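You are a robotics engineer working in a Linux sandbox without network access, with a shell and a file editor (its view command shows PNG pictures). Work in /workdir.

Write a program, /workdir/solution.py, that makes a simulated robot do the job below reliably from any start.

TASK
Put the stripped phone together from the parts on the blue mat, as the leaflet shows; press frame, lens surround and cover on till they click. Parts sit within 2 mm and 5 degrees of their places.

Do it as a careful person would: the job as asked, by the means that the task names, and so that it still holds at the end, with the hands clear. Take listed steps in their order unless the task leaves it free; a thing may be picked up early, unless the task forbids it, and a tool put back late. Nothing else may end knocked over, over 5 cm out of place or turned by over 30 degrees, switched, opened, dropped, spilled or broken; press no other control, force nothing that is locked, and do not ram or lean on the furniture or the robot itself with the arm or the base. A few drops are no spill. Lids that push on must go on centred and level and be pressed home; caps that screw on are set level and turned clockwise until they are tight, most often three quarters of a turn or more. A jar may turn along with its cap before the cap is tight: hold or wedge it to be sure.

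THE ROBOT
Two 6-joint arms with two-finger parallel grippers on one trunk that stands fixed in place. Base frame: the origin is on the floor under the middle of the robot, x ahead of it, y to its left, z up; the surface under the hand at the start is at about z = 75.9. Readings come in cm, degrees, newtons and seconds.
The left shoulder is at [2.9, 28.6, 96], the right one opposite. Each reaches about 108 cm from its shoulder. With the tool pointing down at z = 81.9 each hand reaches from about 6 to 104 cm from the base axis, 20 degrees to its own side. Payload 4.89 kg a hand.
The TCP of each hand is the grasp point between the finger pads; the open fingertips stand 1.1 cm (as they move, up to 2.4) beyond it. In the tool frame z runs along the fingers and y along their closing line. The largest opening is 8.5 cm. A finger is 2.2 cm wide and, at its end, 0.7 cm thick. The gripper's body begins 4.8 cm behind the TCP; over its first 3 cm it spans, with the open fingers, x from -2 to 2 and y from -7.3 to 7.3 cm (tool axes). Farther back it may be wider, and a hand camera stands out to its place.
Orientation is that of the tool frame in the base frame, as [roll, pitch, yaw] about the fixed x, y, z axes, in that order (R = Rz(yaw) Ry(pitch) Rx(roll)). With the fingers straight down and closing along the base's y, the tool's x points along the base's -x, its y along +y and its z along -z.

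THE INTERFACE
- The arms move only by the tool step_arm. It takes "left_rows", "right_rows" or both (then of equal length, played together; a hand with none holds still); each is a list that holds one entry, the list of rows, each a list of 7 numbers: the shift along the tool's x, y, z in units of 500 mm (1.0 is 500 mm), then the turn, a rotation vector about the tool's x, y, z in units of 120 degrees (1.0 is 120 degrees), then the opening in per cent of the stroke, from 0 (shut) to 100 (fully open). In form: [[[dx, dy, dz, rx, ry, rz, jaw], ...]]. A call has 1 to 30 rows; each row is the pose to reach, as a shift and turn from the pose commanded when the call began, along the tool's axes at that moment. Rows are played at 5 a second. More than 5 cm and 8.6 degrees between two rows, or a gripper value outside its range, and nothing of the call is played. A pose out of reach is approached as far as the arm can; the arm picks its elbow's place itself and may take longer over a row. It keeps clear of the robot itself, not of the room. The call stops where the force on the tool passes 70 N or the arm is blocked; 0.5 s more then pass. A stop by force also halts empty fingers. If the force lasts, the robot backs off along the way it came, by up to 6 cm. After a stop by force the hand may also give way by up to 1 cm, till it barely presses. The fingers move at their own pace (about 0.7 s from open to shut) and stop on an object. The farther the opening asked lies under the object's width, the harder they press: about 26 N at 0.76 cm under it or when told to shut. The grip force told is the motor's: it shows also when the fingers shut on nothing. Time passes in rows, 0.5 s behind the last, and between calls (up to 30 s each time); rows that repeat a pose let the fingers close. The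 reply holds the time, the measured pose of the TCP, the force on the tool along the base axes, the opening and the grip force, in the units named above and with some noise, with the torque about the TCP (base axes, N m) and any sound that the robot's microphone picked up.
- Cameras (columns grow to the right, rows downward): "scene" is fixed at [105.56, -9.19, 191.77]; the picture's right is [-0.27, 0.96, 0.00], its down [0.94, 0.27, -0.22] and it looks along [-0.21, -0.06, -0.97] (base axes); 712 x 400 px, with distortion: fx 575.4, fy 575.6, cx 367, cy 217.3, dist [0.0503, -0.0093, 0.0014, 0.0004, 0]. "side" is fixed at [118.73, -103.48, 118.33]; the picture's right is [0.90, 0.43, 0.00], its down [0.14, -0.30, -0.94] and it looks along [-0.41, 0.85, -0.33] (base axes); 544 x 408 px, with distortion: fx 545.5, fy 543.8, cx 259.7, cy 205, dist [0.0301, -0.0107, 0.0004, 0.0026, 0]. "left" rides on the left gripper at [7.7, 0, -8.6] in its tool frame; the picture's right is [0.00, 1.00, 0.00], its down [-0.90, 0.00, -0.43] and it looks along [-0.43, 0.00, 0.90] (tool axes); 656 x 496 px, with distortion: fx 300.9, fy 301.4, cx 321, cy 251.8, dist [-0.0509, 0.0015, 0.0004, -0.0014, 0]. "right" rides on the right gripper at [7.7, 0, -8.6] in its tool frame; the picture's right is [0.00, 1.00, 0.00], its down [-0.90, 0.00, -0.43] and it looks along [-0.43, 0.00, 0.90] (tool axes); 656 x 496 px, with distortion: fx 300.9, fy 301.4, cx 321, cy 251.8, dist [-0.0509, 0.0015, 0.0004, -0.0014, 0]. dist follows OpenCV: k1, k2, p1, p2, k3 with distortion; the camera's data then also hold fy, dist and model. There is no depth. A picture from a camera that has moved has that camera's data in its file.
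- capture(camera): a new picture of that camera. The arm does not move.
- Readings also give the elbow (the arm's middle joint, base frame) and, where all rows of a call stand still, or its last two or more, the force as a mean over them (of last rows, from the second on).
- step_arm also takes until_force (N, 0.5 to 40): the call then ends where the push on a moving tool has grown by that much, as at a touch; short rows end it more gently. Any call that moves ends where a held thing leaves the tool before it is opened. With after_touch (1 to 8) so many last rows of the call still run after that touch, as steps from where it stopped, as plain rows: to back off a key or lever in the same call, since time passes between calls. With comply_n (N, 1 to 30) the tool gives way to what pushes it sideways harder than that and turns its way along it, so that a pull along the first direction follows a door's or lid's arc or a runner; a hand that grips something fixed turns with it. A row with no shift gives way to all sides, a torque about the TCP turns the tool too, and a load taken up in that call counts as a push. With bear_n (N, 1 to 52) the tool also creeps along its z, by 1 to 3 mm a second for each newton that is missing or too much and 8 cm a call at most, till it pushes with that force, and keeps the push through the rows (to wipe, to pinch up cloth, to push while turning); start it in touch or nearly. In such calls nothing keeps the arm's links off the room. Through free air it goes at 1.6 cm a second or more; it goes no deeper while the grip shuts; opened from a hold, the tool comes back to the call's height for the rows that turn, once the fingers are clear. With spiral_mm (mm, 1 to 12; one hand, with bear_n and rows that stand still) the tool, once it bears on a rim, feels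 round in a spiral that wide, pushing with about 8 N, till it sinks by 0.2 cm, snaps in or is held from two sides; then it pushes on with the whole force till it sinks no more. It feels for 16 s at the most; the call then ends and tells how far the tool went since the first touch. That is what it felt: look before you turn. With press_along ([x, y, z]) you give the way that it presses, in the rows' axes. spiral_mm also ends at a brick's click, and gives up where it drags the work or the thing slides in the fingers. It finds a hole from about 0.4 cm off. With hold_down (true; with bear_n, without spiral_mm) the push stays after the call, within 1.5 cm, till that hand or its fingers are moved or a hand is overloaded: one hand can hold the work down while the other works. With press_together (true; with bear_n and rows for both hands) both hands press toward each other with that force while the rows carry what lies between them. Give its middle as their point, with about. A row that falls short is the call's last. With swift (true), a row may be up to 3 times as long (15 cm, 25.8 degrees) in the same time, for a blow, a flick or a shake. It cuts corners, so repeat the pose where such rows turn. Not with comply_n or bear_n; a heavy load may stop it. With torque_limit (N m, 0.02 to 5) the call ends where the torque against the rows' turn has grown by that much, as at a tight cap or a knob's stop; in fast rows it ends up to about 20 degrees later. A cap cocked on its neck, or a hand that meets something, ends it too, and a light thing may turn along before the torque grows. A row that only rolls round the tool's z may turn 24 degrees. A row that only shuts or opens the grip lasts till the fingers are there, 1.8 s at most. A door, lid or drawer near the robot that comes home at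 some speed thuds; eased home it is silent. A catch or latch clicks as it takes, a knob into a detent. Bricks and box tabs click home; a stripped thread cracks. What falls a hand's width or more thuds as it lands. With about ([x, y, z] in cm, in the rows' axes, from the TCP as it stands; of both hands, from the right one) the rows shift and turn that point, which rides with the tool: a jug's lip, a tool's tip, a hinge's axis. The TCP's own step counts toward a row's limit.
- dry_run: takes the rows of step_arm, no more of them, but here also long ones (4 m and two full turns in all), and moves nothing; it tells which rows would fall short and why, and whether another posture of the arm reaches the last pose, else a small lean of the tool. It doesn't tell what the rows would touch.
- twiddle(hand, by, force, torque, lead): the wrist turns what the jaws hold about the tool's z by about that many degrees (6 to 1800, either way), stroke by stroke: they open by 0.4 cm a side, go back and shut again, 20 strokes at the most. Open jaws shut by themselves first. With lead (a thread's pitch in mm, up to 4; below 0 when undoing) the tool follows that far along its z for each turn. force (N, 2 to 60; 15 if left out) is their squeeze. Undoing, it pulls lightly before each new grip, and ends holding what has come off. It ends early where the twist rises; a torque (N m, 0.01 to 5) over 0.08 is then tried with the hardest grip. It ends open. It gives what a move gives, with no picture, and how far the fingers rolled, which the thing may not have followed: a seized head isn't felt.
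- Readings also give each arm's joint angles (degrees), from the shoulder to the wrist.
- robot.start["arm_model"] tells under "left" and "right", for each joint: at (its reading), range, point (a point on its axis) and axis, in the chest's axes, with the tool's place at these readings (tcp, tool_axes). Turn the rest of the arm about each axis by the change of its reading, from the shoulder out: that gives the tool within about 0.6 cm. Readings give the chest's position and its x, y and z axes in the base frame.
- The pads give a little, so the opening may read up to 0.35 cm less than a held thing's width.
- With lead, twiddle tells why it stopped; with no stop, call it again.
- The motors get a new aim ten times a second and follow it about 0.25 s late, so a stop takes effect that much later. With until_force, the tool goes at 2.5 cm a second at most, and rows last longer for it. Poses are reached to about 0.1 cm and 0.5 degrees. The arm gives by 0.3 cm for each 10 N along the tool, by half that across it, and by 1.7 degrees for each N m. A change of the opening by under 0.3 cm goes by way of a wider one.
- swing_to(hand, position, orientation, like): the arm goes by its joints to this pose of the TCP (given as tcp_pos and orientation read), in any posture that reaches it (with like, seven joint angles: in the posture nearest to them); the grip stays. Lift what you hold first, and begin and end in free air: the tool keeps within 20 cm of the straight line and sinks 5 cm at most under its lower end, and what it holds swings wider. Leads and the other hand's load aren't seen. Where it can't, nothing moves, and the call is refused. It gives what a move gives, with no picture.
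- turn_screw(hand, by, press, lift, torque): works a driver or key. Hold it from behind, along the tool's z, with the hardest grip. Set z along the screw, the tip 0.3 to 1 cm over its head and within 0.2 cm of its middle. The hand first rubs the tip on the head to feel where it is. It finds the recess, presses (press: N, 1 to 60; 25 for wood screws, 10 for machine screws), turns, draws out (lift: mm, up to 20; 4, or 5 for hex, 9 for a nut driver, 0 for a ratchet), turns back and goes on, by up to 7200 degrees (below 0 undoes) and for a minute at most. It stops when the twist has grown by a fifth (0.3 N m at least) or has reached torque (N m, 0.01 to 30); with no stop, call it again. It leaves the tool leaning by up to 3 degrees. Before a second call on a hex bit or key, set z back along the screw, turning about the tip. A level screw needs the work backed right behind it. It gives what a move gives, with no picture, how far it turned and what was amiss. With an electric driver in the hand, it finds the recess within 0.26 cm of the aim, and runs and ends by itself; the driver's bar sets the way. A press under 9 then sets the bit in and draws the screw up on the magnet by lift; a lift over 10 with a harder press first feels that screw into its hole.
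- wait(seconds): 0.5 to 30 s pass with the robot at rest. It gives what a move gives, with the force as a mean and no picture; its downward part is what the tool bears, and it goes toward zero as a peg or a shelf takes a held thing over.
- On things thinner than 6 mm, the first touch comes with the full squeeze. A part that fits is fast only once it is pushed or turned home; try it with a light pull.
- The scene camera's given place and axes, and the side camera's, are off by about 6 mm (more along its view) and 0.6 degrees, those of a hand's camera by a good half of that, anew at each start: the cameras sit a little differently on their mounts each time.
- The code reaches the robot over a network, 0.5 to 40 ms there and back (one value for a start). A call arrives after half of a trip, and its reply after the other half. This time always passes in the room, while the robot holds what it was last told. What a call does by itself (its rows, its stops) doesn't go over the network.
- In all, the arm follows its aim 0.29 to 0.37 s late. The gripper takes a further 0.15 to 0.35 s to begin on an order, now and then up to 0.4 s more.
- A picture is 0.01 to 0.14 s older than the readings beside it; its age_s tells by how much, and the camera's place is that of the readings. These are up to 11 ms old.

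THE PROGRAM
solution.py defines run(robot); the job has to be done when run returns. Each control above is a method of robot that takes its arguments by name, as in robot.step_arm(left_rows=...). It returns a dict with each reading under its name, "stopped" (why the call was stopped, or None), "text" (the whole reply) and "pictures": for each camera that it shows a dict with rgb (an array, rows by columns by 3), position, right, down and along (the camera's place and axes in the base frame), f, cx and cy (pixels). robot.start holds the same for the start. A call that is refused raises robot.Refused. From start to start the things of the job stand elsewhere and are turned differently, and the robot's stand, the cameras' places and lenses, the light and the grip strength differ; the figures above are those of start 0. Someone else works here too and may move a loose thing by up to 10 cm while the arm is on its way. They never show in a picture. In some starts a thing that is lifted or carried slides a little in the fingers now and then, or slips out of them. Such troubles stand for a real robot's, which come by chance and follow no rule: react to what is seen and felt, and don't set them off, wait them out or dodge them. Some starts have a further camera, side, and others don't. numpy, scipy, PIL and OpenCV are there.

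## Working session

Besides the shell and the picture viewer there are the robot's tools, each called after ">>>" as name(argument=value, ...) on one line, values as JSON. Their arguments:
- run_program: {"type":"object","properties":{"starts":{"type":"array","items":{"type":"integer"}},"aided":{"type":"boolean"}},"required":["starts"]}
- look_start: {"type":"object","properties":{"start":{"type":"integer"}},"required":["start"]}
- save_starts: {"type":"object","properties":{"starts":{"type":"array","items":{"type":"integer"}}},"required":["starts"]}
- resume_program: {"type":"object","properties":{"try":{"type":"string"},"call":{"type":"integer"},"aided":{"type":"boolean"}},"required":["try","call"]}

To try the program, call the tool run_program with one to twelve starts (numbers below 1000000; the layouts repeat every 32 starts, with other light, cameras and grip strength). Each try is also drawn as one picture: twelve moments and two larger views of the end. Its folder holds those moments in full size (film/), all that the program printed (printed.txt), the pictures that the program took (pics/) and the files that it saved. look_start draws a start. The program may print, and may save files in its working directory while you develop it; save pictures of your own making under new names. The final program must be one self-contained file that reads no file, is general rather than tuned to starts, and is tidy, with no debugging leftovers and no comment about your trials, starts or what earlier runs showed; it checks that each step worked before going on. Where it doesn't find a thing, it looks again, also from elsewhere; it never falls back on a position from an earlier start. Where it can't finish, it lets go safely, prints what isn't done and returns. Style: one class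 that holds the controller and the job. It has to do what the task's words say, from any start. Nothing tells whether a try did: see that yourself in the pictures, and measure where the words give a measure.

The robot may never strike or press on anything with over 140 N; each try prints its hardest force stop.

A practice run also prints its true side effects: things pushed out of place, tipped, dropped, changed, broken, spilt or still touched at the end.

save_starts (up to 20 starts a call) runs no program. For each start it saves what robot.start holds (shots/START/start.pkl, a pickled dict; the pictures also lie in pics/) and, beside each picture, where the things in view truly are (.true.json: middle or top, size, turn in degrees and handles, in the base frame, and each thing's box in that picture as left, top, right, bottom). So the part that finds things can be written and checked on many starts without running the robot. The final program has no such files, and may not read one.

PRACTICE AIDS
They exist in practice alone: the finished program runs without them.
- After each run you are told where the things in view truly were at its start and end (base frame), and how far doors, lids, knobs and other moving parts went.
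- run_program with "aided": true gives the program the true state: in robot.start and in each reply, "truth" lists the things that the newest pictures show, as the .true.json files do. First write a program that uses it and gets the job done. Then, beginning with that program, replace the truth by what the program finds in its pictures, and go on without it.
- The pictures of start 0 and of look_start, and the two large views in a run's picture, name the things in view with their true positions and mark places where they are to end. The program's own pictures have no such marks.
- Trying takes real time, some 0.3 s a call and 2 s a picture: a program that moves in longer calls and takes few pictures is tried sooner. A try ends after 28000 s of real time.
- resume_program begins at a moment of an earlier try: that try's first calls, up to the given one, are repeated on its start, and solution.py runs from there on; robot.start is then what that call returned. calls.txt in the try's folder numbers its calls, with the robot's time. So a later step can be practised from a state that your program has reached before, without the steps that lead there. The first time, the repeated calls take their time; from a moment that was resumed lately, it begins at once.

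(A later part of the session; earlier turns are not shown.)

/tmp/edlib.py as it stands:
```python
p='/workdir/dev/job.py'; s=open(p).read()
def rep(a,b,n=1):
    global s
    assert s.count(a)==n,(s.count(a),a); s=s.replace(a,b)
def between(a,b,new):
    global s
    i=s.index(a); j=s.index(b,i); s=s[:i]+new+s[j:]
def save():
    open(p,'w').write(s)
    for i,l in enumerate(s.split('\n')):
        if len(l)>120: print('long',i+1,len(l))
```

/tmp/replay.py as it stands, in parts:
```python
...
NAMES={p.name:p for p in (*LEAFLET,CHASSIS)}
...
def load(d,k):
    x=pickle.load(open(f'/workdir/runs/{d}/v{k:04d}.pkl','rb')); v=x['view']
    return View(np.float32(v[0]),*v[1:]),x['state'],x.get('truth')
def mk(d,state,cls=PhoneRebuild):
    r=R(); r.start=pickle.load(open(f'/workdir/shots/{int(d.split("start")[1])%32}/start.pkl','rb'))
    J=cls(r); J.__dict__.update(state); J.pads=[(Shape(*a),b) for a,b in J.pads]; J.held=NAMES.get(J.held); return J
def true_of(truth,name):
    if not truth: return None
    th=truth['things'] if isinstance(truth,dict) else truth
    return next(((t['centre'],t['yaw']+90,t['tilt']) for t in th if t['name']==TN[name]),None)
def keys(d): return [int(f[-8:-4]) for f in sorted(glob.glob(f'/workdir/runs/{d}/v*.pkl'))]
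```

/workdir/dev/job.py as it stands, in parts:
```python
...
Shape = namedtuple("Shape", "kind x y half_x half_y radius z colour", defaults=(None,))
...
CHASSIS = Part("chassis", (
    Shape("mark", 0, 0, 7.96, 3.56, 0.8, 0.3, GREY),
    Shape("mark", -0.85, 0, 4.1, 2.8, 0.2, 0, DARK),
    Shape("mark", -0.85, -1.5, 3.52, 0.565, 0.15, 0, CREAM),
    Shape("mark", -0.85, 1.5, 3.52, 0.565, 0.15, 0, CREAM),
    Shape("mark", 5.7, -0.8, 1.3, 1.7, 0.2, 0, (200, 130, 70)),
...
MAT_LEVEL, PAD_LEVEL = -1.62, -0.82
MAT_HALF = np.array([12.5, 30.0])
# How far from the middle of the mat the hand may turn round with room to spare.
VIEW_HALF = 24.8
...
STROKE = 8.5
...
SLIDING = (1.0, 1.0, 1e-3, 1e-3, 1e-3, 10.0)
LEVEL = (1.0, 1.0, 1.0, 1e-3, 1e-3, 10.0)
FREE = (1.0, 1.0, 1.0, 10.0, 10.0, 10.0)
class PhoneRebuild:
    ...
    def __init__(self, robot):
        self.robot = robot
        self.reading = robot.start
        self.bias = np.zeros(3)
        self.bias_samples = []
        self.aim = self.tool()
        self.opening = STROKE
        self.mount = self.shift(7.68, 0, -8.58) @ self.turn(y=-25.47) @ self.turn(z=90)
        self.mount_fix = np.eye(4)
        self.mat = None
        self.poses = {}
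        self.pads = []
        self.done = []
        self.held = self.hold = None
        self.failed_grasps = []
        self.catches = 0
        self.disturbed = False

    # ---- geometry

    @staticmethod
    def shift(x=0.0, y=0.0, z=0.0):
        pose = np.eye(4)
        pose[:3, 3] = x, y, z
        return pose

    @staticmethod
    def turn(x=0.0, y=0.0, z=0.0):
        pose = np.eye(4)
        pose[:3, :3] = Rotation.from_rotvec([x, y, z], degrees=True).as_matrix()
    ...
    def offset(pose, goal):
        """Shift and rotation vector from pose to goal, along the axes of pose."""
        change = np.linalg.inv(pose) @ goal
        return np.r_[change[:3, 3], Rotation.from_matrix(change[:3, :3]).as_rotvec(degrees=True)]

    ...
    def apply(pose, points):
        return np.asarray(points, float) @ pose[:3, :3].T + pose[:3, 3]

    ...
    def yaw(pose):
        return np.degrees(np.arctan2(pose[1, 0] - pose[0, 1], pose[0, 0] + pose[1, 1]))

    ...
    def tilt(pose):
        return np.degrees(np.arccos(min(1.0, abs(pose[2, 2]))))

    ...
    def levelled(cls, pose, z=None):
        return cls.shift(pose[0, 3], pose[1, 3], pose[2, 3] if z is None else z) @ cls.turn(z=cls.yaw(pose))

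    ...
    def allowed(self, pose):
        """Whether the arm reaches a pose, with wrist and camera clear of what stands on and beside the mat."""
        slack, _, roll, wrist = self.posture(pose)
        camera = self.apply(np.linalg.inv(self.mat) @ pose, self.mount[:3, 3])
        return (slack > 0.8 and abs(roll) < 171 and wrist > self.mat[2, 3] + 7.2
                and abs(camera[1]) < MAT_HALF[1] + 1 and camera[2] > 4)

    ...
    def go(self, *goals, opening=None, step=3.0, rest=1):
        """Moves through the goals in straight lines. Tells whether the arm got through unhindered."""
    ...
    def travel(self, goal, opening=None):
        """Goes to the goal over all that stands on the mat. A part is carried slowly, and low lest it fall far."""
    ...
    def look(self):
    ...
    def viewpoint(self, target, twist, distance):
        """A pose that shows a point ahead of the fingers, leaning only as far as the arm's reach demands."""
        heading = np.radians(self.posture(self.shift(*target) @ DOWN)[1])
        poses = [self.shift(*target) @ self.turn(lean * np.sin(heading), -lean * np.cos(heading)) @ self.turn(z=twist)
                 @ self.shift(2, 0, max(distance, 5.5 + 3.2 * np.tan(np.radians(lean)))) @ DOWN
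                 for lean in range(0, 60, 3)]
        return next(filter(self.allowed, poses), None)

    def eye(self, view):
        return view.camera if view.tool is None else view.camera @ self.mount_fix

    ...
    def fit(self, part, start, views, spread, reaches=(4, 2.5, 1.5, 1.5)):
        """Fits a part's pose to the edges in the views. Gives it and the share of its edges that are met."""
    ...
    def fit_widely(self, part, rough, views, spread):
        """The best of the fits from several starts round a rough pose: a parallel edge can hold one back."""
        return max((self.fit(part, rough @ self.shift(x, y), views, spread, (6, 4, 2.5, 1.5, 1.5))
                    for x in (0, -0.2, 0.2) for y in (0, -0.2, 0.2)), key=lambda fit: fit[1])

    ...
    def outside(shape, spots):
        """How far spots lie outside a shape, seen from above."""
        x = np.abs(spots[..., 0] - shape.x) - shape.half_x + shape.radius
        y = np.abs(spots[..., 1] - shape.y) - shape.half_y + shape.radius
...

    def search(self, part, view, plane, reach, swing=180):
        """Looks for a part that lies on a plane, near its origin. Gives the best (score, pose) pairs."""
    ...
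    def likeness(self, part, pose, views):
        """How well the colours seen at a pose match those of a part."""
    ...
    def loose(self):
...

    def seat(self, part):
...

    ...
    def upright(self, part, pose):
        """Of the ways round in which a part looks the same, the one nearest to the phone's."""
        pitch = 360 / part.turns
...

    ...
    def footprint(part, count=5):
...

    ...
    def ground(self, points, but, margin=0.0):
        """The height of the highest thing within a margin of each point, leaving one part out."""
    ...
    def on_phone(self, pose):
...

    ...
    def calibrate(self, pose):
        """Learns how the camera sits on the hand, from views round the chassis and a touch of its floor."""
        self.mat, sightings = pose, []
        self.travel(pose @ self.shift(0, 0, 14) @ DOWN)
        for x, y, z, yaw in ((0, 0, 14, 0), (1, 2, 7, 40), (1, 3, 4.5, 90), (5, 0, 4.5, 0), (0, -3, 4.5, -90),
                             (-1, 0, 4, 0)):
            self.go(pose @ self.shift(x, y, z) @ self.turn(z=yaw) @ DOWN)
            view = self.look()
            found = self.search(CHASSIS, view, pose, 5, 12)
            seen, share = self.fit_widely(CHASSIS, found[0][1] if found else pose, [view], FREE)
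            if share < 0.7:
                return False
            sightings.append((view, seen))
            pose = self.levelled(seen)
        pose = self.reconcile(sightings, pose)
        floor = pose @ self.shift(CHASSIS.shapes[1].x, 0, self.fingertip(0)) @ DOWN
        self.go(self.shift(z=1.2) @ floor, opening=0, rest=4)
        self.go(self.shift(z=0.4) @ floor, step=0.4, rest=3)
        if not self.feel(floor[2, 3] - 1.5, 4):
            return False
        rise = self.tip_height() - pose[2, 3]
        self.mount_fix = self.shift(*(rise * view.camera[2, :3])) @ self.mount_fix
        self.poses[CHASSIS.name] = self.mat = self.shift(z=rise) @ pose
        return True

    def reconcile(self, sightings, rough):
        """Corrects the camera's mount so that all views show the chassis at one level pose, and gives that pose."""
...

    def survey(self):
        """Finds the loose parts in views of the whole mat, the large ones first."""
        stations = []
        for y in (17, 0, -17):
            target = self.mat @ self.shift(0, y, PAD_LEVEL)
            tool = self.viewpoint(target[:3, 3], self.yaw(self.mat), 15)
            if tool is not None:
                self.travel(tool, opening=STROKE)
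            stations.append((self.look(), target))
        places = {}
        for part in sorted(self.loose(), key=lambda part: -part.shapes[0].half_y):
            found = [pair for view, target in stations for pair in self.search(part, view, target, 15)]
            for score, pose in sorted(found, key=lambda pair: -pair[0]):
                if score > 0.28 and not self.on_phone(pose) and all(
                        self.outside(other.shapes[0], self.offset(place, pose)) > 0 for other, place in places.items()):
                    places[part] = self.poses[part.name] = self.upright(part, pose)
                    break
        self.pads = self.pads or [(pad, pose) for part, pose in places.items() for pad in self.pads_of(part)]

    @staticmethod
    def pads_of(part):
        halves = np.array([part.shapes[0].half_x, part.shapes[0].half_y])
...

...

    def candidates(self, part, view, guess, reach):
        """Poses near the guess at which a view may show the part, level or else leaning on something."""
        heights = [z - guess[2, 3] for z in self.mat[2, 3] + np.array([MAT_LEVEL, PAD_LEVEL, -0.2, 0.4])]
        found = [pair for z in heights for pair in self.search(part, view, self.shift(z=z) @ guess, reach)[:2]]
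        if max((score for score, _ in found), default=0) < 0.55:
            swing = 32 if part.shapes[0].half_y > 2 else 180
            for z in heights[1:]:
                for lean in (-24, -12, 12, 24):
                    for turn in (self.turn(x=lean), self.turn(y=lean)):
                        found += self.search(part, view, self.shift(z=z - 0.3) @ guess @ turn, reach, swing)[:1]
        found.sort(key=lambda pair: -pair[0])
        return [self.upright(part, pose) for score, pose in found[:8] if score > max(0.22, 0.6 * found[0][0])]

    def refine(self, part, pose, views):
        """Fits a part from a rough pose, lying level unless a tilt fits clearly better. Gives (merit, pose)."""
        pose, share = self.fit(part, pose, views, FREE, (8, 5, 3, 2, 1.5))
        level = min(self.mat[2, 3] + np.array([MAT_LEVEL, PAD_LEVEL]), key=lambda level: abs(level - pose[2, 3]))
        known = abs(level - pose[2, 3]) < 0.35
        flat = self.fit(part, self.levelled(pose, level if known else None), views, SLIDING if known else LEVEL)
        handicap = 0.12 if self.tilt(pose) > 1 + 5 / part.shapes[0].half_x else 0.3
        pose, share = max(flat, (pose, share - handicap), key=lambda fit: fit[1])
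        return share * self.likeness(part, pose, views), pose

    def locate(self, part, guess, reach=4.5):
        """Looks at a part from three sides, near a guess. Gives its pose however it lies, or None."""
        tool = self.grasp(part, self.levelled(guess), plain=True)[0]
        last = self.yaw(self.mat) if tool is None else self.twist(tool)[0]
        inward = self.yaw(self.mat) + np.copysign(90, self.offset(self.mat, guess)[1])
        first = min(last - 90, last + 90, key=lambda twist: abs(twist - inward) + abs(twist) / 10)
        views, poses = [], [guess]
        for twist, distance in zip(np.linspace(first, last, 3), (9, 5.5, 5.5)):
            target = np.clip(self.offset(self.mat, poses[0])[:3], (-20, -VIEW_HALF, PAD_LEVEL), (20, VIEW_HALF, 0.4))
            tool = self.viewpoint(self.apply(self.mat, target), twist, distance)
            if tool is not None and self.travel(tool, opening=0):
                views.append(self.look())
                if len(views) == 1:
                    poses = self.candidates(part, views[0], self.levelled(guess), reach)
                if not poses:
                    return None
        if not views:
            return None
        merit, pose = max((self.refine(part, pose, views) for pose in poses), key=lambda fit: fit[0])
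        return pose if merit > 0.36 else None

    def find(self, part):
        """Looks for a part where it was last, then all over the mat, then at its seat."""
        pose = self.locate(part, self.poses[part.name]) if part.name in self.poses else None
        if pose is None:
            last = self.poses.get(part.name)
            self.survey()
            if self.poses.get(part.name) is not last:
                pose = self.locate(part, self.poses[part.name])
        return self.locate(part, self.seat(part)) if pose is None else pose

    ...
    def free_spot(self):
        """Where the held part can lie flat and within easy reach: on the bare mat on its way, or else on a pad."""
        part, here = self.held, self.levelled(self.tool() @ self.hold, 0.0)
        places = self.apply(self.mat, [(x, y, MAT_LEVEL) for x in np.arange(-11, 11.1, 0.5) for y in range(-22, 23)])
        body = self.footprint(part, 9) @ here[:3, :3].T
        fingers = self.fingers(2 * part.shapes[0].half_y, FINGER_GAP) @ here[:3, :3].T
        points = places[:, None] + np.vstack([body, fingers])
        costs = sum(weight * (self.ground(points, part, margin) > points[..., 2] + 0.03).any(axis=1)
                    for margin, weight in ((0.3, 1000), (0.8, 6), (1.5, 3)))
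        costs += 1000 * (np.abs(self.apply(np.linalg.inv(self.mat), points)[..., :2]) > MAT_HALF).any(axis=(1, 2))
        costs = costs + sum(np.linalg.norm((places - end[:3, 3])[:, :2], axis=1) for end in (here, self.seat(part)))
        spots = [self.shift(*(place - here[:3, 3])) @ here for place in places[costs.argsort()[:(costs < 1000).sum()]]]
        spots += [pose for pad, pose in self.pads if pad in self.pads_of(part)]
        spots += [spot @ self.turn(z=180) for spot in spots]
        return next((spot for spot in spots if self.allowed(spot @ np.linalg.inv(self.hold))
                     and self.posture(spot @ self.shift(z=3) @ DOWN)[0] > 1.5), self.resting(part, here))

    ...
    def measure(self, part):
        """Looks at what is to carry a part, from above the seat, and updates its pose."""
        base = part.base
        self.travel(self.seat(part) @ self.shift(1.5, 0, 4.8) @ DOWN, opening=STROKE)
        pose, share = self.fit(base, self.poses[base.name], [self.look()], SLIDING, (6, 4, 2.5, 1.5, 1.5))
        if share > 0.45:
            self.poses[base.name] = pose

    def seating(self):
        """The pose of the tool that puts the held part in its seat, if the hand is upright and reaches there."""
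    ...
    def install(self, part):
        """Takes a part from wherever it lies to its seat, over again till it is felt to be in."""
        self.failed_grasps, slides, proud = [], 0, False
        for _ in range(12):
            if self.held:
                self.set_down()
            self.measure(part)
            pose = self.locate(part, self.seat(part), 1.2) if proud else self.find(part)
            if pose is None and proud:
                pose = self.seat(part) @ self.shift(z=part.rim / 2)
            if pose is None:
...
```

```bash
cd /tmp; cat > ed4.py <<'EOF'
exec(open('/tmp/edlib.py').read())
rep('''        self.go(self.shift(z=0.4) @ floor, step=0.4, rest=3)
''','')
rep("        self.pads = []\n","        self.pads = []\n        self.overview = []\n        self.earlier = None\n")
between("    def survey(self","    @staticmethod\n    def pads_of",'''    def survey(self):
        """Finds the loose parts in views of the whole mat, the large ones first."""
        targets = [self.mat @ self.shift(0, y, PAD_LEVEL) for y in (17, 0, -17)]
        self.overview, places = [], {}
        for target in targets:
            tool = self.viewpoint(target[:3, 3], self.yaw(self.mat), 15)
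            if tool is not None:
                self.travel(tool, opening=STROKE)
            self.overview.append(self.look())
        for part in sorted(self.loose(), key=lambda part: -part.shapes[0].half_y):
            found = [(score * (1 if self.outside(MAT, self.offset(self.mat, pose)) < 0 else 0.6), pose)
                     for view, target in zip(self.overview, targets)
                     for score, pose in self.search(part, view, target, 15)]
            for score, pose in sorted(found, key=lambda pair: -pair[0]):
                if score > 0.28 and not self.on_phone(pose) and all(
                        self.outside(other.shapes[0], self.offset(place, pose)) > 0 for other, place in places.items()):
                    places[part] = self.poses[part.name] = self.upright(part, pose)
                    break
        self.pads = self.pads or [(pad, pose) for part, pose in places.items() for pad in self.pads_of(part)]

''')
rep("MAT_HALF = np.array([12.5, 30.0])\n",'MAT = Shape("body", 0, 0, 12.5, 30.0, 0, MAT_LEVEL)\n')
rep("MAT_HALF[1] + 1","MAT.half_y + 1")
rep("(np.abs(self.apply(np.linalg.inv(self.mat), points)[..., :2]) > MAT_HALF).any(axis=(1, 2))","(self.outside(MAT, self.apply(np.linalg.inv(self.mat), points)) > 0).any(axis=1)")
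between("    def candidates(self","    def locate(",'''    def candidates(self, part, view, guess, reach):
        """Poses near the guess at which a view may show the part, level or else leaning on something."""
        heights = self.mat[2, 3] - guess[2, 3] + np.array([MAT_LEVEL, PAD_LEVEL, -0.2, 0.4])
        found = [pair for z in heights for pair in self.search(part, view, self.shift(z=z) @ guess, reach)[:3]]
        if max((score for score, _ in found), default=0) < 0.55:
            swing = 32 if part.shapes[0].half_y > 2 else 180
            for z in heights[1:]:
                for lean in (-24, -12, 12, 24):
                    for turn in (self.turn(x=lean), self.turn(y=lean)):
                        found += self.search(part, view, self.shift(z=z - 0.3) @ guess @ turn, reach, swing)[:1]
        found = sorted(((score - self.doubt(part, pose, guess), pose) for score, pose in found if score > 0.22),
                       key=lambda pair: -pair[0])
        return [self.upright(part, pose) for score, pose in found[:8] if score > found[0][0] - 0.3]

    def doubt(self, part, pose, guess):
        """What speaks against a pose: its distance from the guess, and that nothing known would bear it there."""
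        underside = self.apply(pose, self.footprint(part, 9))
        sunk = (self.ground(underside, part) - underside[:, 2]).max()
        misfit = max(-sunk, -0.1 - self.offset(self.mat, pose)[2], 0) if self.on_phone(pose) else abs(sunk)
        return 0.02 * np.hypot(*self.offset(guess, pose)[:2]) + min(0.5 * misfit, 0.15)

    def merit(self, part, pose, views, spread):
        """Fits a part to the views. Gives how well its edges and colours are met, and the pose."""
        pose, share = self.fit(part, pose, views, spread)
        return share * self.likeness(part, pose, views), pose

    def refine(self, part, rough, views):
        """Fits a part from a rough pose in the ways that it may lie: tilted, level, or flat on mat or pad."""
        free = self.fit(part, rough, views, FREE, (8, 5, 3))[0]
        merit, free = self.merit(part, free, views, FREE)
        fits = [(merit - (0.1 if self.tilt(free) > 1 + 5 / part.shapes[0].half_x else 0.25), free),
                self.merit(part, self.levelled(free), views, LEVEL)]
        return fits + [self.merit(part, self.levelled(free, level), views, SLIDING)
                       for level in self.mat[2, 3] + np.array([MAT_LEVEL, PAD_LEVEL]) if abs(level - free[2, 3]) < 0.6]

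    def was_there(self, part, pose, merit):
        """Whether pictures from before the part left its place show the same at this pose: a mere likeness."""
        place, views = self.earlier
        if place is None or np.hypot(*self.offset(place, pose)[:2]) < 1:
            return False
        return any(self.merit(part, pose, [view], NUDGED)[0] > 0.7 * merit for view in views)

''')
between("        merit, pose = max((self.refine","    def find(",'''        fits = [fit for pose in poses for fit in self.refine(part, pose, views) if fit[0] > 0.36]
        fits.sort(key=lambda fit: self.doubt(part, fit[1], guess) - fit[0])
        return next((pose for merit, pose in fits if not self.was_there(part, pose, merit)), None)

''')
rep("LEVEL = (1.0, 1.0, 1.0, 1e-3","NUDGED = (0.02, 0.02, 1e-3, 1e-3, 1e-3, 1.0)\nLEVEL = (1.0, 1.0, 1.0, 1e-3")
rep('''        if share > 0.45:
            self.poses[base.name] = pose
''','''        if share > 0.45:
            self.poses[base.name] = pose
        self.earlier = self.earlier or (self.poses.get(part.name), [*self.overview, view])
''')
rep('''        pose, share = self.fit(base, self.poses[base.name], [self.look()], SLIDING, (6, 4, 2.5, 1.5, 1.5))
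''','''        view = self.look()
        pose, share = self.fit_widely(base, self.poses[base.name], [view], SLIDING)
''')
rep("self.failed_grasps, slides, proud = [], 0, False","self.failed_grasps, self.earlier, slides, proud = [], None, 0, False")
save()
EOF
python3 ed4.py
cat > /tmp/t_loc.py <<'EOF'
from replay import *
import os
V=os.environ.get('V')
def calib(d,J):
    f=f'/tmp/cal_{d}.pkl'
    if not os.path.exists(f):
        vs=[load(d,k) for k in keys(d) if k<=19]; Q=mk(d,vs[2][1]); Q.mount_fix=np.eye(4); pose=Q.mat; S=[]
        for view in [v[0] for v in vs[1:2]+vs[3:8]]:
            seen=Q.fit_widely(CHASSIS,Q.search(CHASSIS,view,pose,5,12)[0][1],[view],FREE)[0]; S.append((view,seen)); pose=Q.levelled(seen)
        pose=Q.reconcile(S,pose); rise=J.mat[2,3]-pose[2,3]
        pickle.dump(Q.shift(*(rise*view.camera[2,:3]))@Q.mount_fix,open(f,'wb'))
    J.mount_fix=pickle.load(open(f,'rb'))
for d in sys.argv[2:]:
    K=keys(d); L=open(f'/workdir/runs/{d}/log.txt').read().split('\n')
    s0=int(next(re.match(r'\[(\d+)\]',l)[1] for l in L if 'SURVEY' in l)); over=[load(d,k)[0] for k in K if k<=s0][-3:]
    for l in L:
        m=re.match(r'\[(\d+)\] === INSTALL',l)
        if m: first=next(k for k in K if k>int(m[1])); prev=int(m[1])
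        m=re.match(r'\[(\d+)\] locate (.*?) -> (.*)',l)
        if not m or not re.search(sys.argv[1],m[2]): continue
        k=int(m[1]); i=K.index(k); vs=[load(d,q) for q in K[i-2:i+1]]
        if any(v[0].opening>1 for v in vs): vs=vs[-1:]
        J=mk(d,vs[0][1]); part=NAMES[m[2]]; calib(d,J)
        fv=load(d,first); J.earlier=(fv[1]['poses'].get(part.name),over+[fv[0]])
        views=[v[0] for v in vs]; guess=J.poses[part.name]
        if np.hypot(*(views[0].tool[:2,3]-guess[:2,3]))>12: guess=J.seat(part)
        poses=J.candidates(part,views[0],J.levelled(guess),4.5)
        fits=[f for p in poses for f in J.refine(part,p,views) if f[0]>0.3]
        fits.sort(key=lambda fit: J.doubt(part, fit[1], guess) - fit[0])
        seen=[]; t=true_of(vs[-1][2],m[2])
        print(d[4:],k,f'{m[2][:9]:9s}','guess',J.offset(J.mat,guess)[:3],'true',t and (np.array(t[0])-J.mat[:3,3]).round(1).tolist(),t and t[1:],end=' ')
        if not fits: print('none')
        for merit,pose in fits:
            if any(np.linalg.norm((pose-q)[:2,3])<1 for q in seen): continue
            bg=[J.merit(part,pose,[v],NUDGED)[0] for v in J.earlier[1]]
            print(' '*20 if seen else '',f'{merit:.2f} d={J.doubt(part,pose,guess):.2f}',J.offset(J.mat,pose),'bg',np.array(bg),'VETO' if J.was_there(part,pose,merit) else ''); seen.append(pose)
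            if not V and not J.was_there(part,pose,merit): break
EOF
time V=1 python3 t_loc.py 'camera' 019_start14 019_start19 019_start25 019_start2 019_start3 2>&1 | cut -c1-200
```

```text
start14 95 small cam guess [  8.48 -25.72  -0.82] true [8.5, -25.8, -0.6] (0.0, 0)  0.82 d=0.00 [  8.51 -25.78  -0.82  -0.     0.    -0.46] bg [0.   1.09 1.22 0.  ] 
start14 120 small cam guess [ 4.54 -7.96 -1.62] true [4.5, -7.9, -1.4] (-1.0, 0)  0.81 d=0.00 [ 4.55 -7.93 -1.62 -0.    0.   -0.98] bg [0. 0. 0. 0.] 
                     0.86 d=0.22 [  6.26  -3.95  -0.36  30.79 -11.95   5.02] bg [0.53 0.88 0.8  0.51] VETO
start14 138 small cam guess [ 6.25 -4.    0.16] true [4.6, -7.9, -1.4] (-1.0, 0)  0.99 d=0.09 [ 4.55 -7.91 -1.62 -0.    0.   -1.27] bg [0. 0. 0. 0.] 
                     0.80 d=0.12 [ 6.26 -3.98 -0.35 25.36 -9.49  1.64] bg [0.59 0.82 0.92 0.56] VETO
                     0.79 d=0.13 [ 8.59 -1.34 -0.21  7.8   9.58  3.85] bg [0.94 1.04 0.85 0.77] VETO
start14 169 large cam guess [  8.56 -20.84  -0.82] true [8.5, -20.8, -0.6] (0.0, 0)  0.62 d=0.00 [  8.52 -20.8   -0.82  -0.     0.     0.2 ] bg [0.   0.55 0.79 0.  ] 
start14 181 large cam guess [  8.56 -20.84  -0.82] true [8.5, -20.8, -0.6] (0.0, 0)  0.68 d=0.00 [  8.51 -20.78  -0.82  -0.     0.    -0.41] bg [0.   0.56 0.69 0.  ] 
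start14 188 large cam guess [6.62 2.01 0.  ] true [8.5, -20.8, -0.6] (0.0, 0)  0.51 d=0.00 [ 6.53  1.97 -0.1  -0.    0.    0.03] bg [0.3  0.12 0.37 0.51] VETO
start19 68 small cam guess [  8.48 -25.72  -0.82] true [8.4, -25.7, -0.6] (0.0, 0)  0.94 d=0.01 [  8.38 -25.69  -0.83  -0.    -0.    -0.04] bg [0.   0.72 1.04 0.  ] 
start19 91 small cam guess [ 4.51 -8.03 -1.62] true [4.6, -7.9, -1.4] (1.0, 0)  0.93 d=0.00 [ 4.58 -7.88 -1.62 -0.   -0.    1.13] bg [0. 0. 0. 0.] 
                     0.73 d=0.09 [  6.04  -3.77  -0.1   38.56 -11.99   4.12] bg [0.7  0.59 0.63 0.36] VETO
start19 108 small cam guess [ 4.48 -7.94 -1.32] true [4.6, -8.3, -1.4] (3.0, 0)  0.86 d=0.01 [ 4.61 -8.28 -1.62 -0.   -0.    2.76] bg [0. 0. 0. 0.] 
                     0.79 d=0.10 [  6.06  -3.76  -0.13  38.7  -13.99   5.02] bg [0.74 0.66 0.61 0.43] VETO
start19 126 small cam guess [ 4.49 -8.26 -1.18] true [4.6, -8.3, -1.4] (3.0, 0)  0.87 d=0.00 [ 4.61 -8.27 -1.62 -0.   -0.    4.11] bg [0. 0. 0. 0.] 
                     0.78 d=0.15 [  6.08  -3.77  -0.21  37.37 -14.23   5.85] bg [0.62 0.66 0.76 0.45] VETO
start19 149 small cam guess [ 4.32 -8.76 -0.82] true [9.7, -6.6, -1.4] (-9.0, 0)  0.72 d=0.15 [  6.08  -3.78  -0.2   37.4  -14.53   5.49] bg [0.62 0.66 0.76 0.5 ] VETO
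start19 168 small cam guess [ 6.16 -4.34  0.16] true [9.7, -6.6, -1.4] (-9.0, 0)  0.95 d=0.09 [ 6.09 -3.86 -0.26 29.11 -8.05  3.9 ] bg [0.85 0.81 0.82 0.71] VETO
start19 186 small cam guess [ 5.83 -3.02  0.3 ] true [9.6, -6.5, -1.4] (-8.0, 0)  0.77 d=0.13 [ 8.55 -1.17 -0.24 -8.28 22.36 -3.68] bg [0.37 0.4  0.6  0.45] VETO
                     0.68 d=0.14 [ 6.14 -3.81 -0.35 26.66 -3.    2.54] bg [0.7  1.   0.84 0.29] VETO
start19 202 small cam guess [ 8.62 -1.25 -0.17] true [9.6, -6.5, -1.4] (-8.0, 0)  0.65 d=0.15 [  8.69  -1.26  -0.53 -10.98  13.38  -3.15] bg [0.79 0.86 0.86 0.66] VETO
                     0.70 d=0.21 [ 8.58  1.64 -0.4  -0.   -0.    0.27] bg [0.8  0.4  0.59 0.33] VETO
                     0.53 d=0.13 [ 6.31  2.07 -0.19 -0.   -0.    1.12] bg [0.12 0.07 0.12 0.35] 
start19 232 small cam guess [ 9.04 -7.   -0.82] true [9.6, -6.5, -1.4] (-8.0, 0)  0.97 d=0.02 [ 9.58 -6.45 -1.62 -0.   -0.   -8.82] bg [0. 0. 0. 0.] 
                     0.86 d=0.09 [ 6.12 -3.67 -0.07 33.32  3.39 -1.02] bg [0.39 0.38 0.36 0.34] 
start19 251 small cam guess [ 9.37 -6.31 -0.79] true [9.6, -6.5, -1.4] (-8.0, 0)  0.90 d=0.01 [ 9.59 -6.45 -1.62 -0.   -0.   -7.72] bg [0. 0. 0. 0.] 
                     0.86 d=0.08 [ 6.14 -3.66 -0.04 32.63  1.6  -0.37] bg [0.4  0.33 0.31 0.35] 
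start19 272 small cam guess [ 9.48 -6.41 -1.16] true [9.6, -6.5, -1.4] (-8.0, 0)  0.92 d=0.02 [ 9.58 -6.47 -1.65 -0.   -0.   -8.93] bg [0. 0. 0. 0.] 
                     0.72 d=0.11 [ 6.11 -3.67 -0.14 35.08  0.55  0.42] bg [0.38 0.44 0.63 0.38] VETO
start19 303 small cam guess [ 9.04 -7.08 -0.82] true [9.6, -6.5, -1.4] (-8.0, 0)  0.90 d=0.02 [ 9.58 -6.48 -1.62 -0.   -0.   -7.72] bg [0. 0. 0. 0.] 
                     0.83 d=0.09 [ 6.12 -3.66 -0.09 33.07  1.9  -0.27] bg [0.3  0.39 0.32 0.34] 
start25 100 small cam guess [  8.56 -25.72  -0.82] true [8.5, -25.7, -0.7] (0.0, 0)  1.04 d=0.00 [  8.62 -25.72  -0.82  -0.     0.    -0.14] bg [0.   0.75 0.76 0.  ] 
                     0.32 d=0.18 [  7.27 -25.59   0.58  -0.     0.     5.39] bg [0.   0.   0.22 0.  ] 
start25 124 small cam guess [ 1.97 -6.97 -1.62] true [1.9, -6.9, -1.5] (9.0, 0)  1.04 d=0.00 [ 1.95 -6.96 -1.62 -0.    0.    8.25] bg [0. 0. 0. 0.] 
start25 138 small cam guess [ 1.96 -6.96 -1.62] true [1.9, -6.9, -1.5] (9.0, 0)  0.70 d=0.00 [ 1.95 -6.94 -1.62 -0.    0.    8.58] bg [0. 0. 0. 0.] 
                     0.85 d=0.20 [  6.27  -3.89  -0.29  28.6  -15.43   8.35] bg [0.34 0.65 0.73 0.71] VETO
start25 147 small cam guess [ 6.33 -3.93 -0.42] true [2.3, -7.3, -1.5] (9.0, 0)  1.01 d=0.02 [ 6.61 -4.18 -0.13 30.47 15.81 -5.63] bg [0.19 0.16 0.14 0.08] 
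                     0.89 d=0.20 [  8.9   -1.59  -2.18   0.72 -10.22   0.2 ] bg [0.14 0.09 0.22 0.11] 
                     0.77 d=0.26 [ 9.25  0.54  1.34 -0.    0.    0.56] bg [0.1  0.07 0.27 0.1 ] 
start25 166 small cam guess [ 6.53 -4.43 -0.61] true [2.3, -7.3, -1.5] (9.0, 0)  1.08 d=0.17 [ 2.28 -7.33 -1.75 -0.    0.    8.56] bg [0. 0. 0. 0.] 
                     0.56 d=0.21 [ 9.07 -1.65 -0.37 13.1  -8.58  1.02] bg [0.21 0.09 0.47 0.12] VETO
start25 204 small cam guess [ 4.73  2.01 -0.  ] true [4.6, 2.1, 0.5] (0.0, 0)  0.92 d=0.04 [ 4.55  2.01  0.37 -0.    0.    0.6 ] bg [0.1  0.07 0.09 0.5 ] 
                     0.74 d=0.18 [ 8.97  1.08 -0.29 -0.    0.    0.31] bg [0.27 0.16 0.33 0.17] 
                     0.65 d=0.20 [ 8.97 -1.71 -0.28  0.42  5.77  0.07] bg [0.15 0.1  0.41 0.2 ] 
start25 224 large cam guess [  8.56 -20.76  -0.82] true [8.9, -21.1, -0.7] (0.0, 0)  0.90 d=0.06 [  9.01 -21.08  -0.92  -0.     0.     0.58] bg [0.   0.18 0.16 0.  ] 
start25 237 large cam guess [  9.04 -21.08  -0.82] true [8.9, -21.1, -0.7] (0.0, 0)  0.80 d=0.00 [  9.   -21.03  -0.82  -0.     0.     0.3 ] bg [0.   0.16 0.25 0.  ] 
start25 244 large cam guess [ 6.38  2.03 -0.  ] true [8.9, -21.1, -0.7] (0.0, 0)  0.69 d=0.12 [ 6.95  1.76 -0.32 -0.    0.    0.33] bg [0.22 0.24 0.21 0.51] VETO
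start25 262 large cam guess [ 6.38  2.03 -0.  ] true [8.9, -21.0, -0.7] (0.0, 0)  0.72 d=0.14 [ 6.85  1.85 -0.36 -0.    0.    0.18] bg [0.16 0.22 0.3  0.28] 
start25 278 large cam guess [ 6.33  2.06 -0.  ] true [8.9, -21.0, -0.7] (0.0, 0)  0.70 d=0.08 [ 6.83  1.81 -0.23 -0.    0.    0.15] bg [0.16 0.12 0.34 0.27] 
start25 294 large cam guess [ 6.83  1.83 -0.28] true [8.9, -21.0, -0.7] (0.0, 0)  0.78 d=0.15 [ 6.86  1.84 -0.42 -0.    0.    0.32] bg [0.12 0.24 0.3  0.38] 
start25 310 large cam guess [ 6.86  1.84 -0.41] true [8.9, -21.0, -0.7] (0.0, 0)  0.69 d=0.13 [ 6.87  1.65 -0.35 -0.    0.   -0.11] bg [0.16 0.1  0.3  0.36] 
start25 332 large cam guess [  8.96 -21.08  -0.82] true [8.9, -21.0, -0.7] (0.0, 0)  0.82 d=0.00 [  8.97 -21.03  -0.82  -0.     0.     0.34] bg [0.   0.15 0.21 0.  ] 
start25 345 large cam guess [  8.96 -21.08  -0.82] true [8.9, -21.0, -0.7] (0.0, 0)  0.82 d=0.04 [  8.97 -21.05  -0.89  -0.     0.     0.22] bg [0.   0.19 0.15 0.  ] 
start25 352 large cam guess [ 6.33  2.01 -0.  ] true [8.9, -21.0, -0.7] (0.0, 0)  0.72 d=0.14 [ 6.88  1.73 -0.35 -0.    0.   -0.16] bg [0.14 0.11 0.24 0.16] 
start25 368 large cam guess [ 6.87  1.73 -0.34] true [8.9, -21.0, -0.7] (0.0, 0)  0.67 d=0.07 [ 6.85  1.7  -0.24 -0.    0.   -0.13] bg [0.26 0.08 0.31 0.42] 
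start25 384 large cam guess [ 6.88  1.76 -0.38] true [8.9, -21.0, -0.7] (0.0, 0)  0.79 d=0.11 [ 6.86  1.71 -0.32 -0.    0.   -0.41] bg [0.09 0.08 0.26 0.37] 
start25 405 large cam guess [  8.96 -21.08  -0.82] true [8.9, -21.0, -0.7] (0.0, 0)  0.82 d=0.00 [  8.97 -21.04  -0.82  -0.     0.    -0.04] bg [0.   0.16 0.21 0.  ] 
start25 418 large cam guess [  8.96 -21.08  -0.82] true [8.9, -21.0, -0.7] (0.0, 0)  0.80 d=0.06 [  8.98 -21.08  -0.93  -0.     0.     0.3 ] bg [0.   0.21 0.14 0.  ] 
start25 425 large cam guess [ 6.38  1.97 -0.  ] true [8.9, -21.0, -0.7] (0.0, 0)  0.74 d=0.05 [ 6.82  1.68 -0.18 -0.    0.   -0.49] bg [0.28 0.09 0.24 0.51] 
start25 441 large cam guess [ 6.85  1.72 -0.28] true [8.9, -21.0, -0.7] (0.0, 0)  0.82 d=0.15 [ 6.9   1.72 -0.39 -0.    0.   -0.08] bg [0.16 0.08 0.29 0.17] 
start25 458 large cam guess [ 6.89  1.73 -0.38] true [8.9, -21.0, -0.7] (0.0, 0)  0.76 d=0.12 [ 6.87  1.7  -0.33 -0.    0.   -0.29] bg [0.11 0.07 0.26 0.4 ] 
start25 480 large cam guess [  8.96 -21.08  -0.82] true [8.9, -21.0, -0.7] (0.0, 0)  0.85 d=0.00 [  8.96 -21.04  -0.82  -0.     0.     0.42] bg [0.   0.16 0.21 0.  ] 
start25 493 large cam guess [  8.96 -21.08  -0.82] true [8.9, -21.0, -0.7] (0.0, 0)  0.83 d=0.05 [  8.97 -21.08  -0.92  -0.     0.     0.25] bg [0.   0.21 0.14 0.  ] 
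start25 500 large cam guess [ 6.34  1.89 -0.  ] true [8.9, -21.0, -0.7] (0.0, 0)  0.71 d=0.14 [ 6.88  1.69 -0.36 -0.    0.   -0.14] bg [0.08 0.09 0.28 0.4 ] 
start2 112 small cam guess [  8.64 -25.72  -0.82] true [8.5, -25.8, -0.6] (0.0, 0)  0.92 d=0.00 [  8.62 -25.76  -0.82   0.    -0.     1.  ] bg [0.   1.2  1.15 0.  ] 
start2 137 small cam guess [ 4.6  -7.95 -1.62] true [4.5, -8.0, -1.4] (1.0, 0)  1.08 d=0.00 [ 4.56 -7.96 -1.62  0.   -0.    0.76] bg [0. 0. 0. 0.] 
start2 170 large cam guess [  8.64 -20.84  -0.82] true [8.5, -20.8, -0.6] (0.0, 0)  0.76 d=0.00 [  8.6  -20.73  -0.82   0.    -0.    -0.45] bg [0.   1.09 1.01 0.  ] 
start2 183 large cam guess [  8.64 -20.76  -0.82] true [8.5, -20.8, -0.6] (0.0, 0)  0.77 d=0.00 [  8.6  -20.74  -0.82   0.    -0.    -0.19] bg [0.   1.09 1.03 0.  ] 
start2 190 large cam guess [ 6.65  2.07 -0.  ] true [8.5, -20.8, -0.6] (0.0, 0)  0.74 d=0.02 [ 6.61  2.02 -0.14  0.   -0.   -0.12] bg [0.25 0.39 0.38 0.48] 
start3 69 small cam guess [  8.48 -25.8   -0.82] true [8.4, -25.7, -0.6] (0.0, 0)  0.86 d=0.00 [  8.41 -25.79  -0.82  -0.     0.    -0.33] bg [0.   1.25 1.22 0.  ] 
start3 94 small cam guess [ 4.46 -7.98 -1.62] true [4.4, -7.9, -1.4] (0.0, 0)  0.95 d=0.00 [ 4.42 -7.97 -1.62 -0.    0.    0.3 ] bg [0. 0. 0. 0.] 
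                     0.83 d=0.13 [  6.17  -3.88  -0.17  34.09 -13.93   5.34] bg [0.71 0.95 0.75 0.54] VETO
start3 128 large cam guess [  8.48 -20.84  -0.82] true [8.4, -20.7, -0.6] (0.0, 0)  0.84 d=0.00 [  8.42 -20.8   -0.82  -0.     0.    -0.34] bg [0.   0.95 0.76 0.  ] 
start3 159 large cam guess [ 4.02 -7.93 -1.62] true [4.0, -7.9, -1.4] (0.0, 0)  0.78 d=0.00 [ 4.06 -7.94 -1.62 -0.    0.   -0.03] bg [0. 0. 0. 0.] 
start3 171 large cam guess [ 3.76 -8.2  -0.82] true [4.0, -7.9, -1.4] (0.0, 0)  0.77 d=0.01 [ 4.07 -7.96 -1.62 -0.    0.    0.11] bg [0. 0. 0. 0.] 
start3 177 large cam guess [6.69 1.99 0.  ] true [4.0, -7.9, -1.4] (0.0, 0)  0.65 d=0.13 [ 6.7   2.07 -0.35 -0.    0.   -0.28] bg [0.33 0.28 0.18 0.6 ] VETO
start3 195 large cam guess [6.69 1.99 0.  ] true [4.0, -7.9, -1.4] (0.0, 0)  0.65 d=0.08 [ 6.63  2.04 -0.26 -0.    0.   -0.07] bg [0.33 0.26 0.2  0.43] 
start3 213 large cam guess [6.68 2.01 0.  ] true [4.0, -7.9, -1.4] (0.0, 0)  0.65 d=0.11 [ 6.67  2.05 -0.32 -0.    0.   -0.03] bg [0.35 0.27 0.21 0.51] VETO
start3 230 large cam guess [ 6.67  2.05 -0.31] true [4.0, -7.9, -1.4] (0.0, 0)  0.67 d=0.14 [ 6.68  1.98 -0.37 -0.    0.   -0.33] bg [0.31 0.23 0.24 0.51] VETO
start3 246 large cam guess [ 6.69  1.98 -0.38] true [4.0, -7.9, -1.4] (0.0, 0)  0.58 d=0.12 [ 6.68  2.01 -0.33 -0.    0.   -0.28] bg [0.35 0.27 0.22 0.47] VETO
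start3 268 large cam guess [ 3.68 -8.28 -0.82] true [4.0, -7.9, -1.4] (0.0, 0)  0.75 d=0.02 [ 4.06 -7.95 -1.64 -0.    0.    0.24] bg [0. 0. 0. 0.] 
start3 280 large cam guess [ 3.76 -8.2  -0.82] true [4.0, -7.9, -1.4] (0.0, 0)  0.74 d=0.01 [ 4.08 -7.95 -1.62 -0.    0.   -0.17] bg [0. 0. 0. 0.] 
start3 286 large cam guess [6.68 1.86 0.  ] true [4.0, -7.9, -1.4] (0.0, 0)  0.54 d=0.05 [ 6.64  1.93 -0.2  -0.    0.    0.02] bg [0.26 0.08 0.16 0.52] VETO
start3 303 large cam guess [ 6.64  1.91 -0.15] true [4.0, -7.9, -1.4] (0.0, 0)  0.53 d=0.00 [ 6.56  1.9   0.02  6.86 19.51  2.53] bg [0.18 0.15 0.25 0.39] VETO
start3 319 large cam guess [ 6.68  1.93 -0.34] true [4.0, -7.9, -1.4] (0.0, 0)  0.63 d=0.02 [ 6.64  1.93 -0.15 -0.    0.   -0.33] bg [0.29 0.1  0.08 0.4 ] 
start3 342 large cam guess [ 3.76 -8.28 -0.82] true [4.0, -7.9, -1.4] (0.0, 0)  0.76 d=0.01 [ 4.07 -7.96 -1.62 -0.    0.    0.63] bg [0. 0. 0. 0.] 
start3 354 large cam guess [ 3.76 -8.28 -0.82] true [4.0, -7.9, -1.4] (0.0, 0)  0.78 d=0.01 [ 4.07 -7.94 -1.62 -0.    0.    0.01] bg [0. 0. 0. 0.] 
start3 360 large cam guess [6.68 1.96 0.  ] true [4.0, -7.9, -1.4] (0.0, 0)  0.65 d=0.11 [ 6.7   2.   -0.31 -0.    0.   -0.28] bg [0.34 0.12 0.18 0.45] 
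start3 376 large cam guess [ 6.7   2.   -0.29] true [4.0, -7.9, -1.4] (0.0, 0)  0.63 d=0.08 [ 6.68  1.9  -0.25 -0.    0.   -0.26] bg [0.25 0.06 0.1  0.34] 
start3 393 large cam guess [ 6.69  1.9  -0.24] true [4.0, -7.9, -1.4] (0.0, 0)  0.65 d=0.13 [ 6.75  1.92 -0.35 -0.    0.    0.22] bg [0.23 0.06 0.13 0.53] VETO
real	3m5.515s
user	3m6.213s
sys	0m0.601s
```

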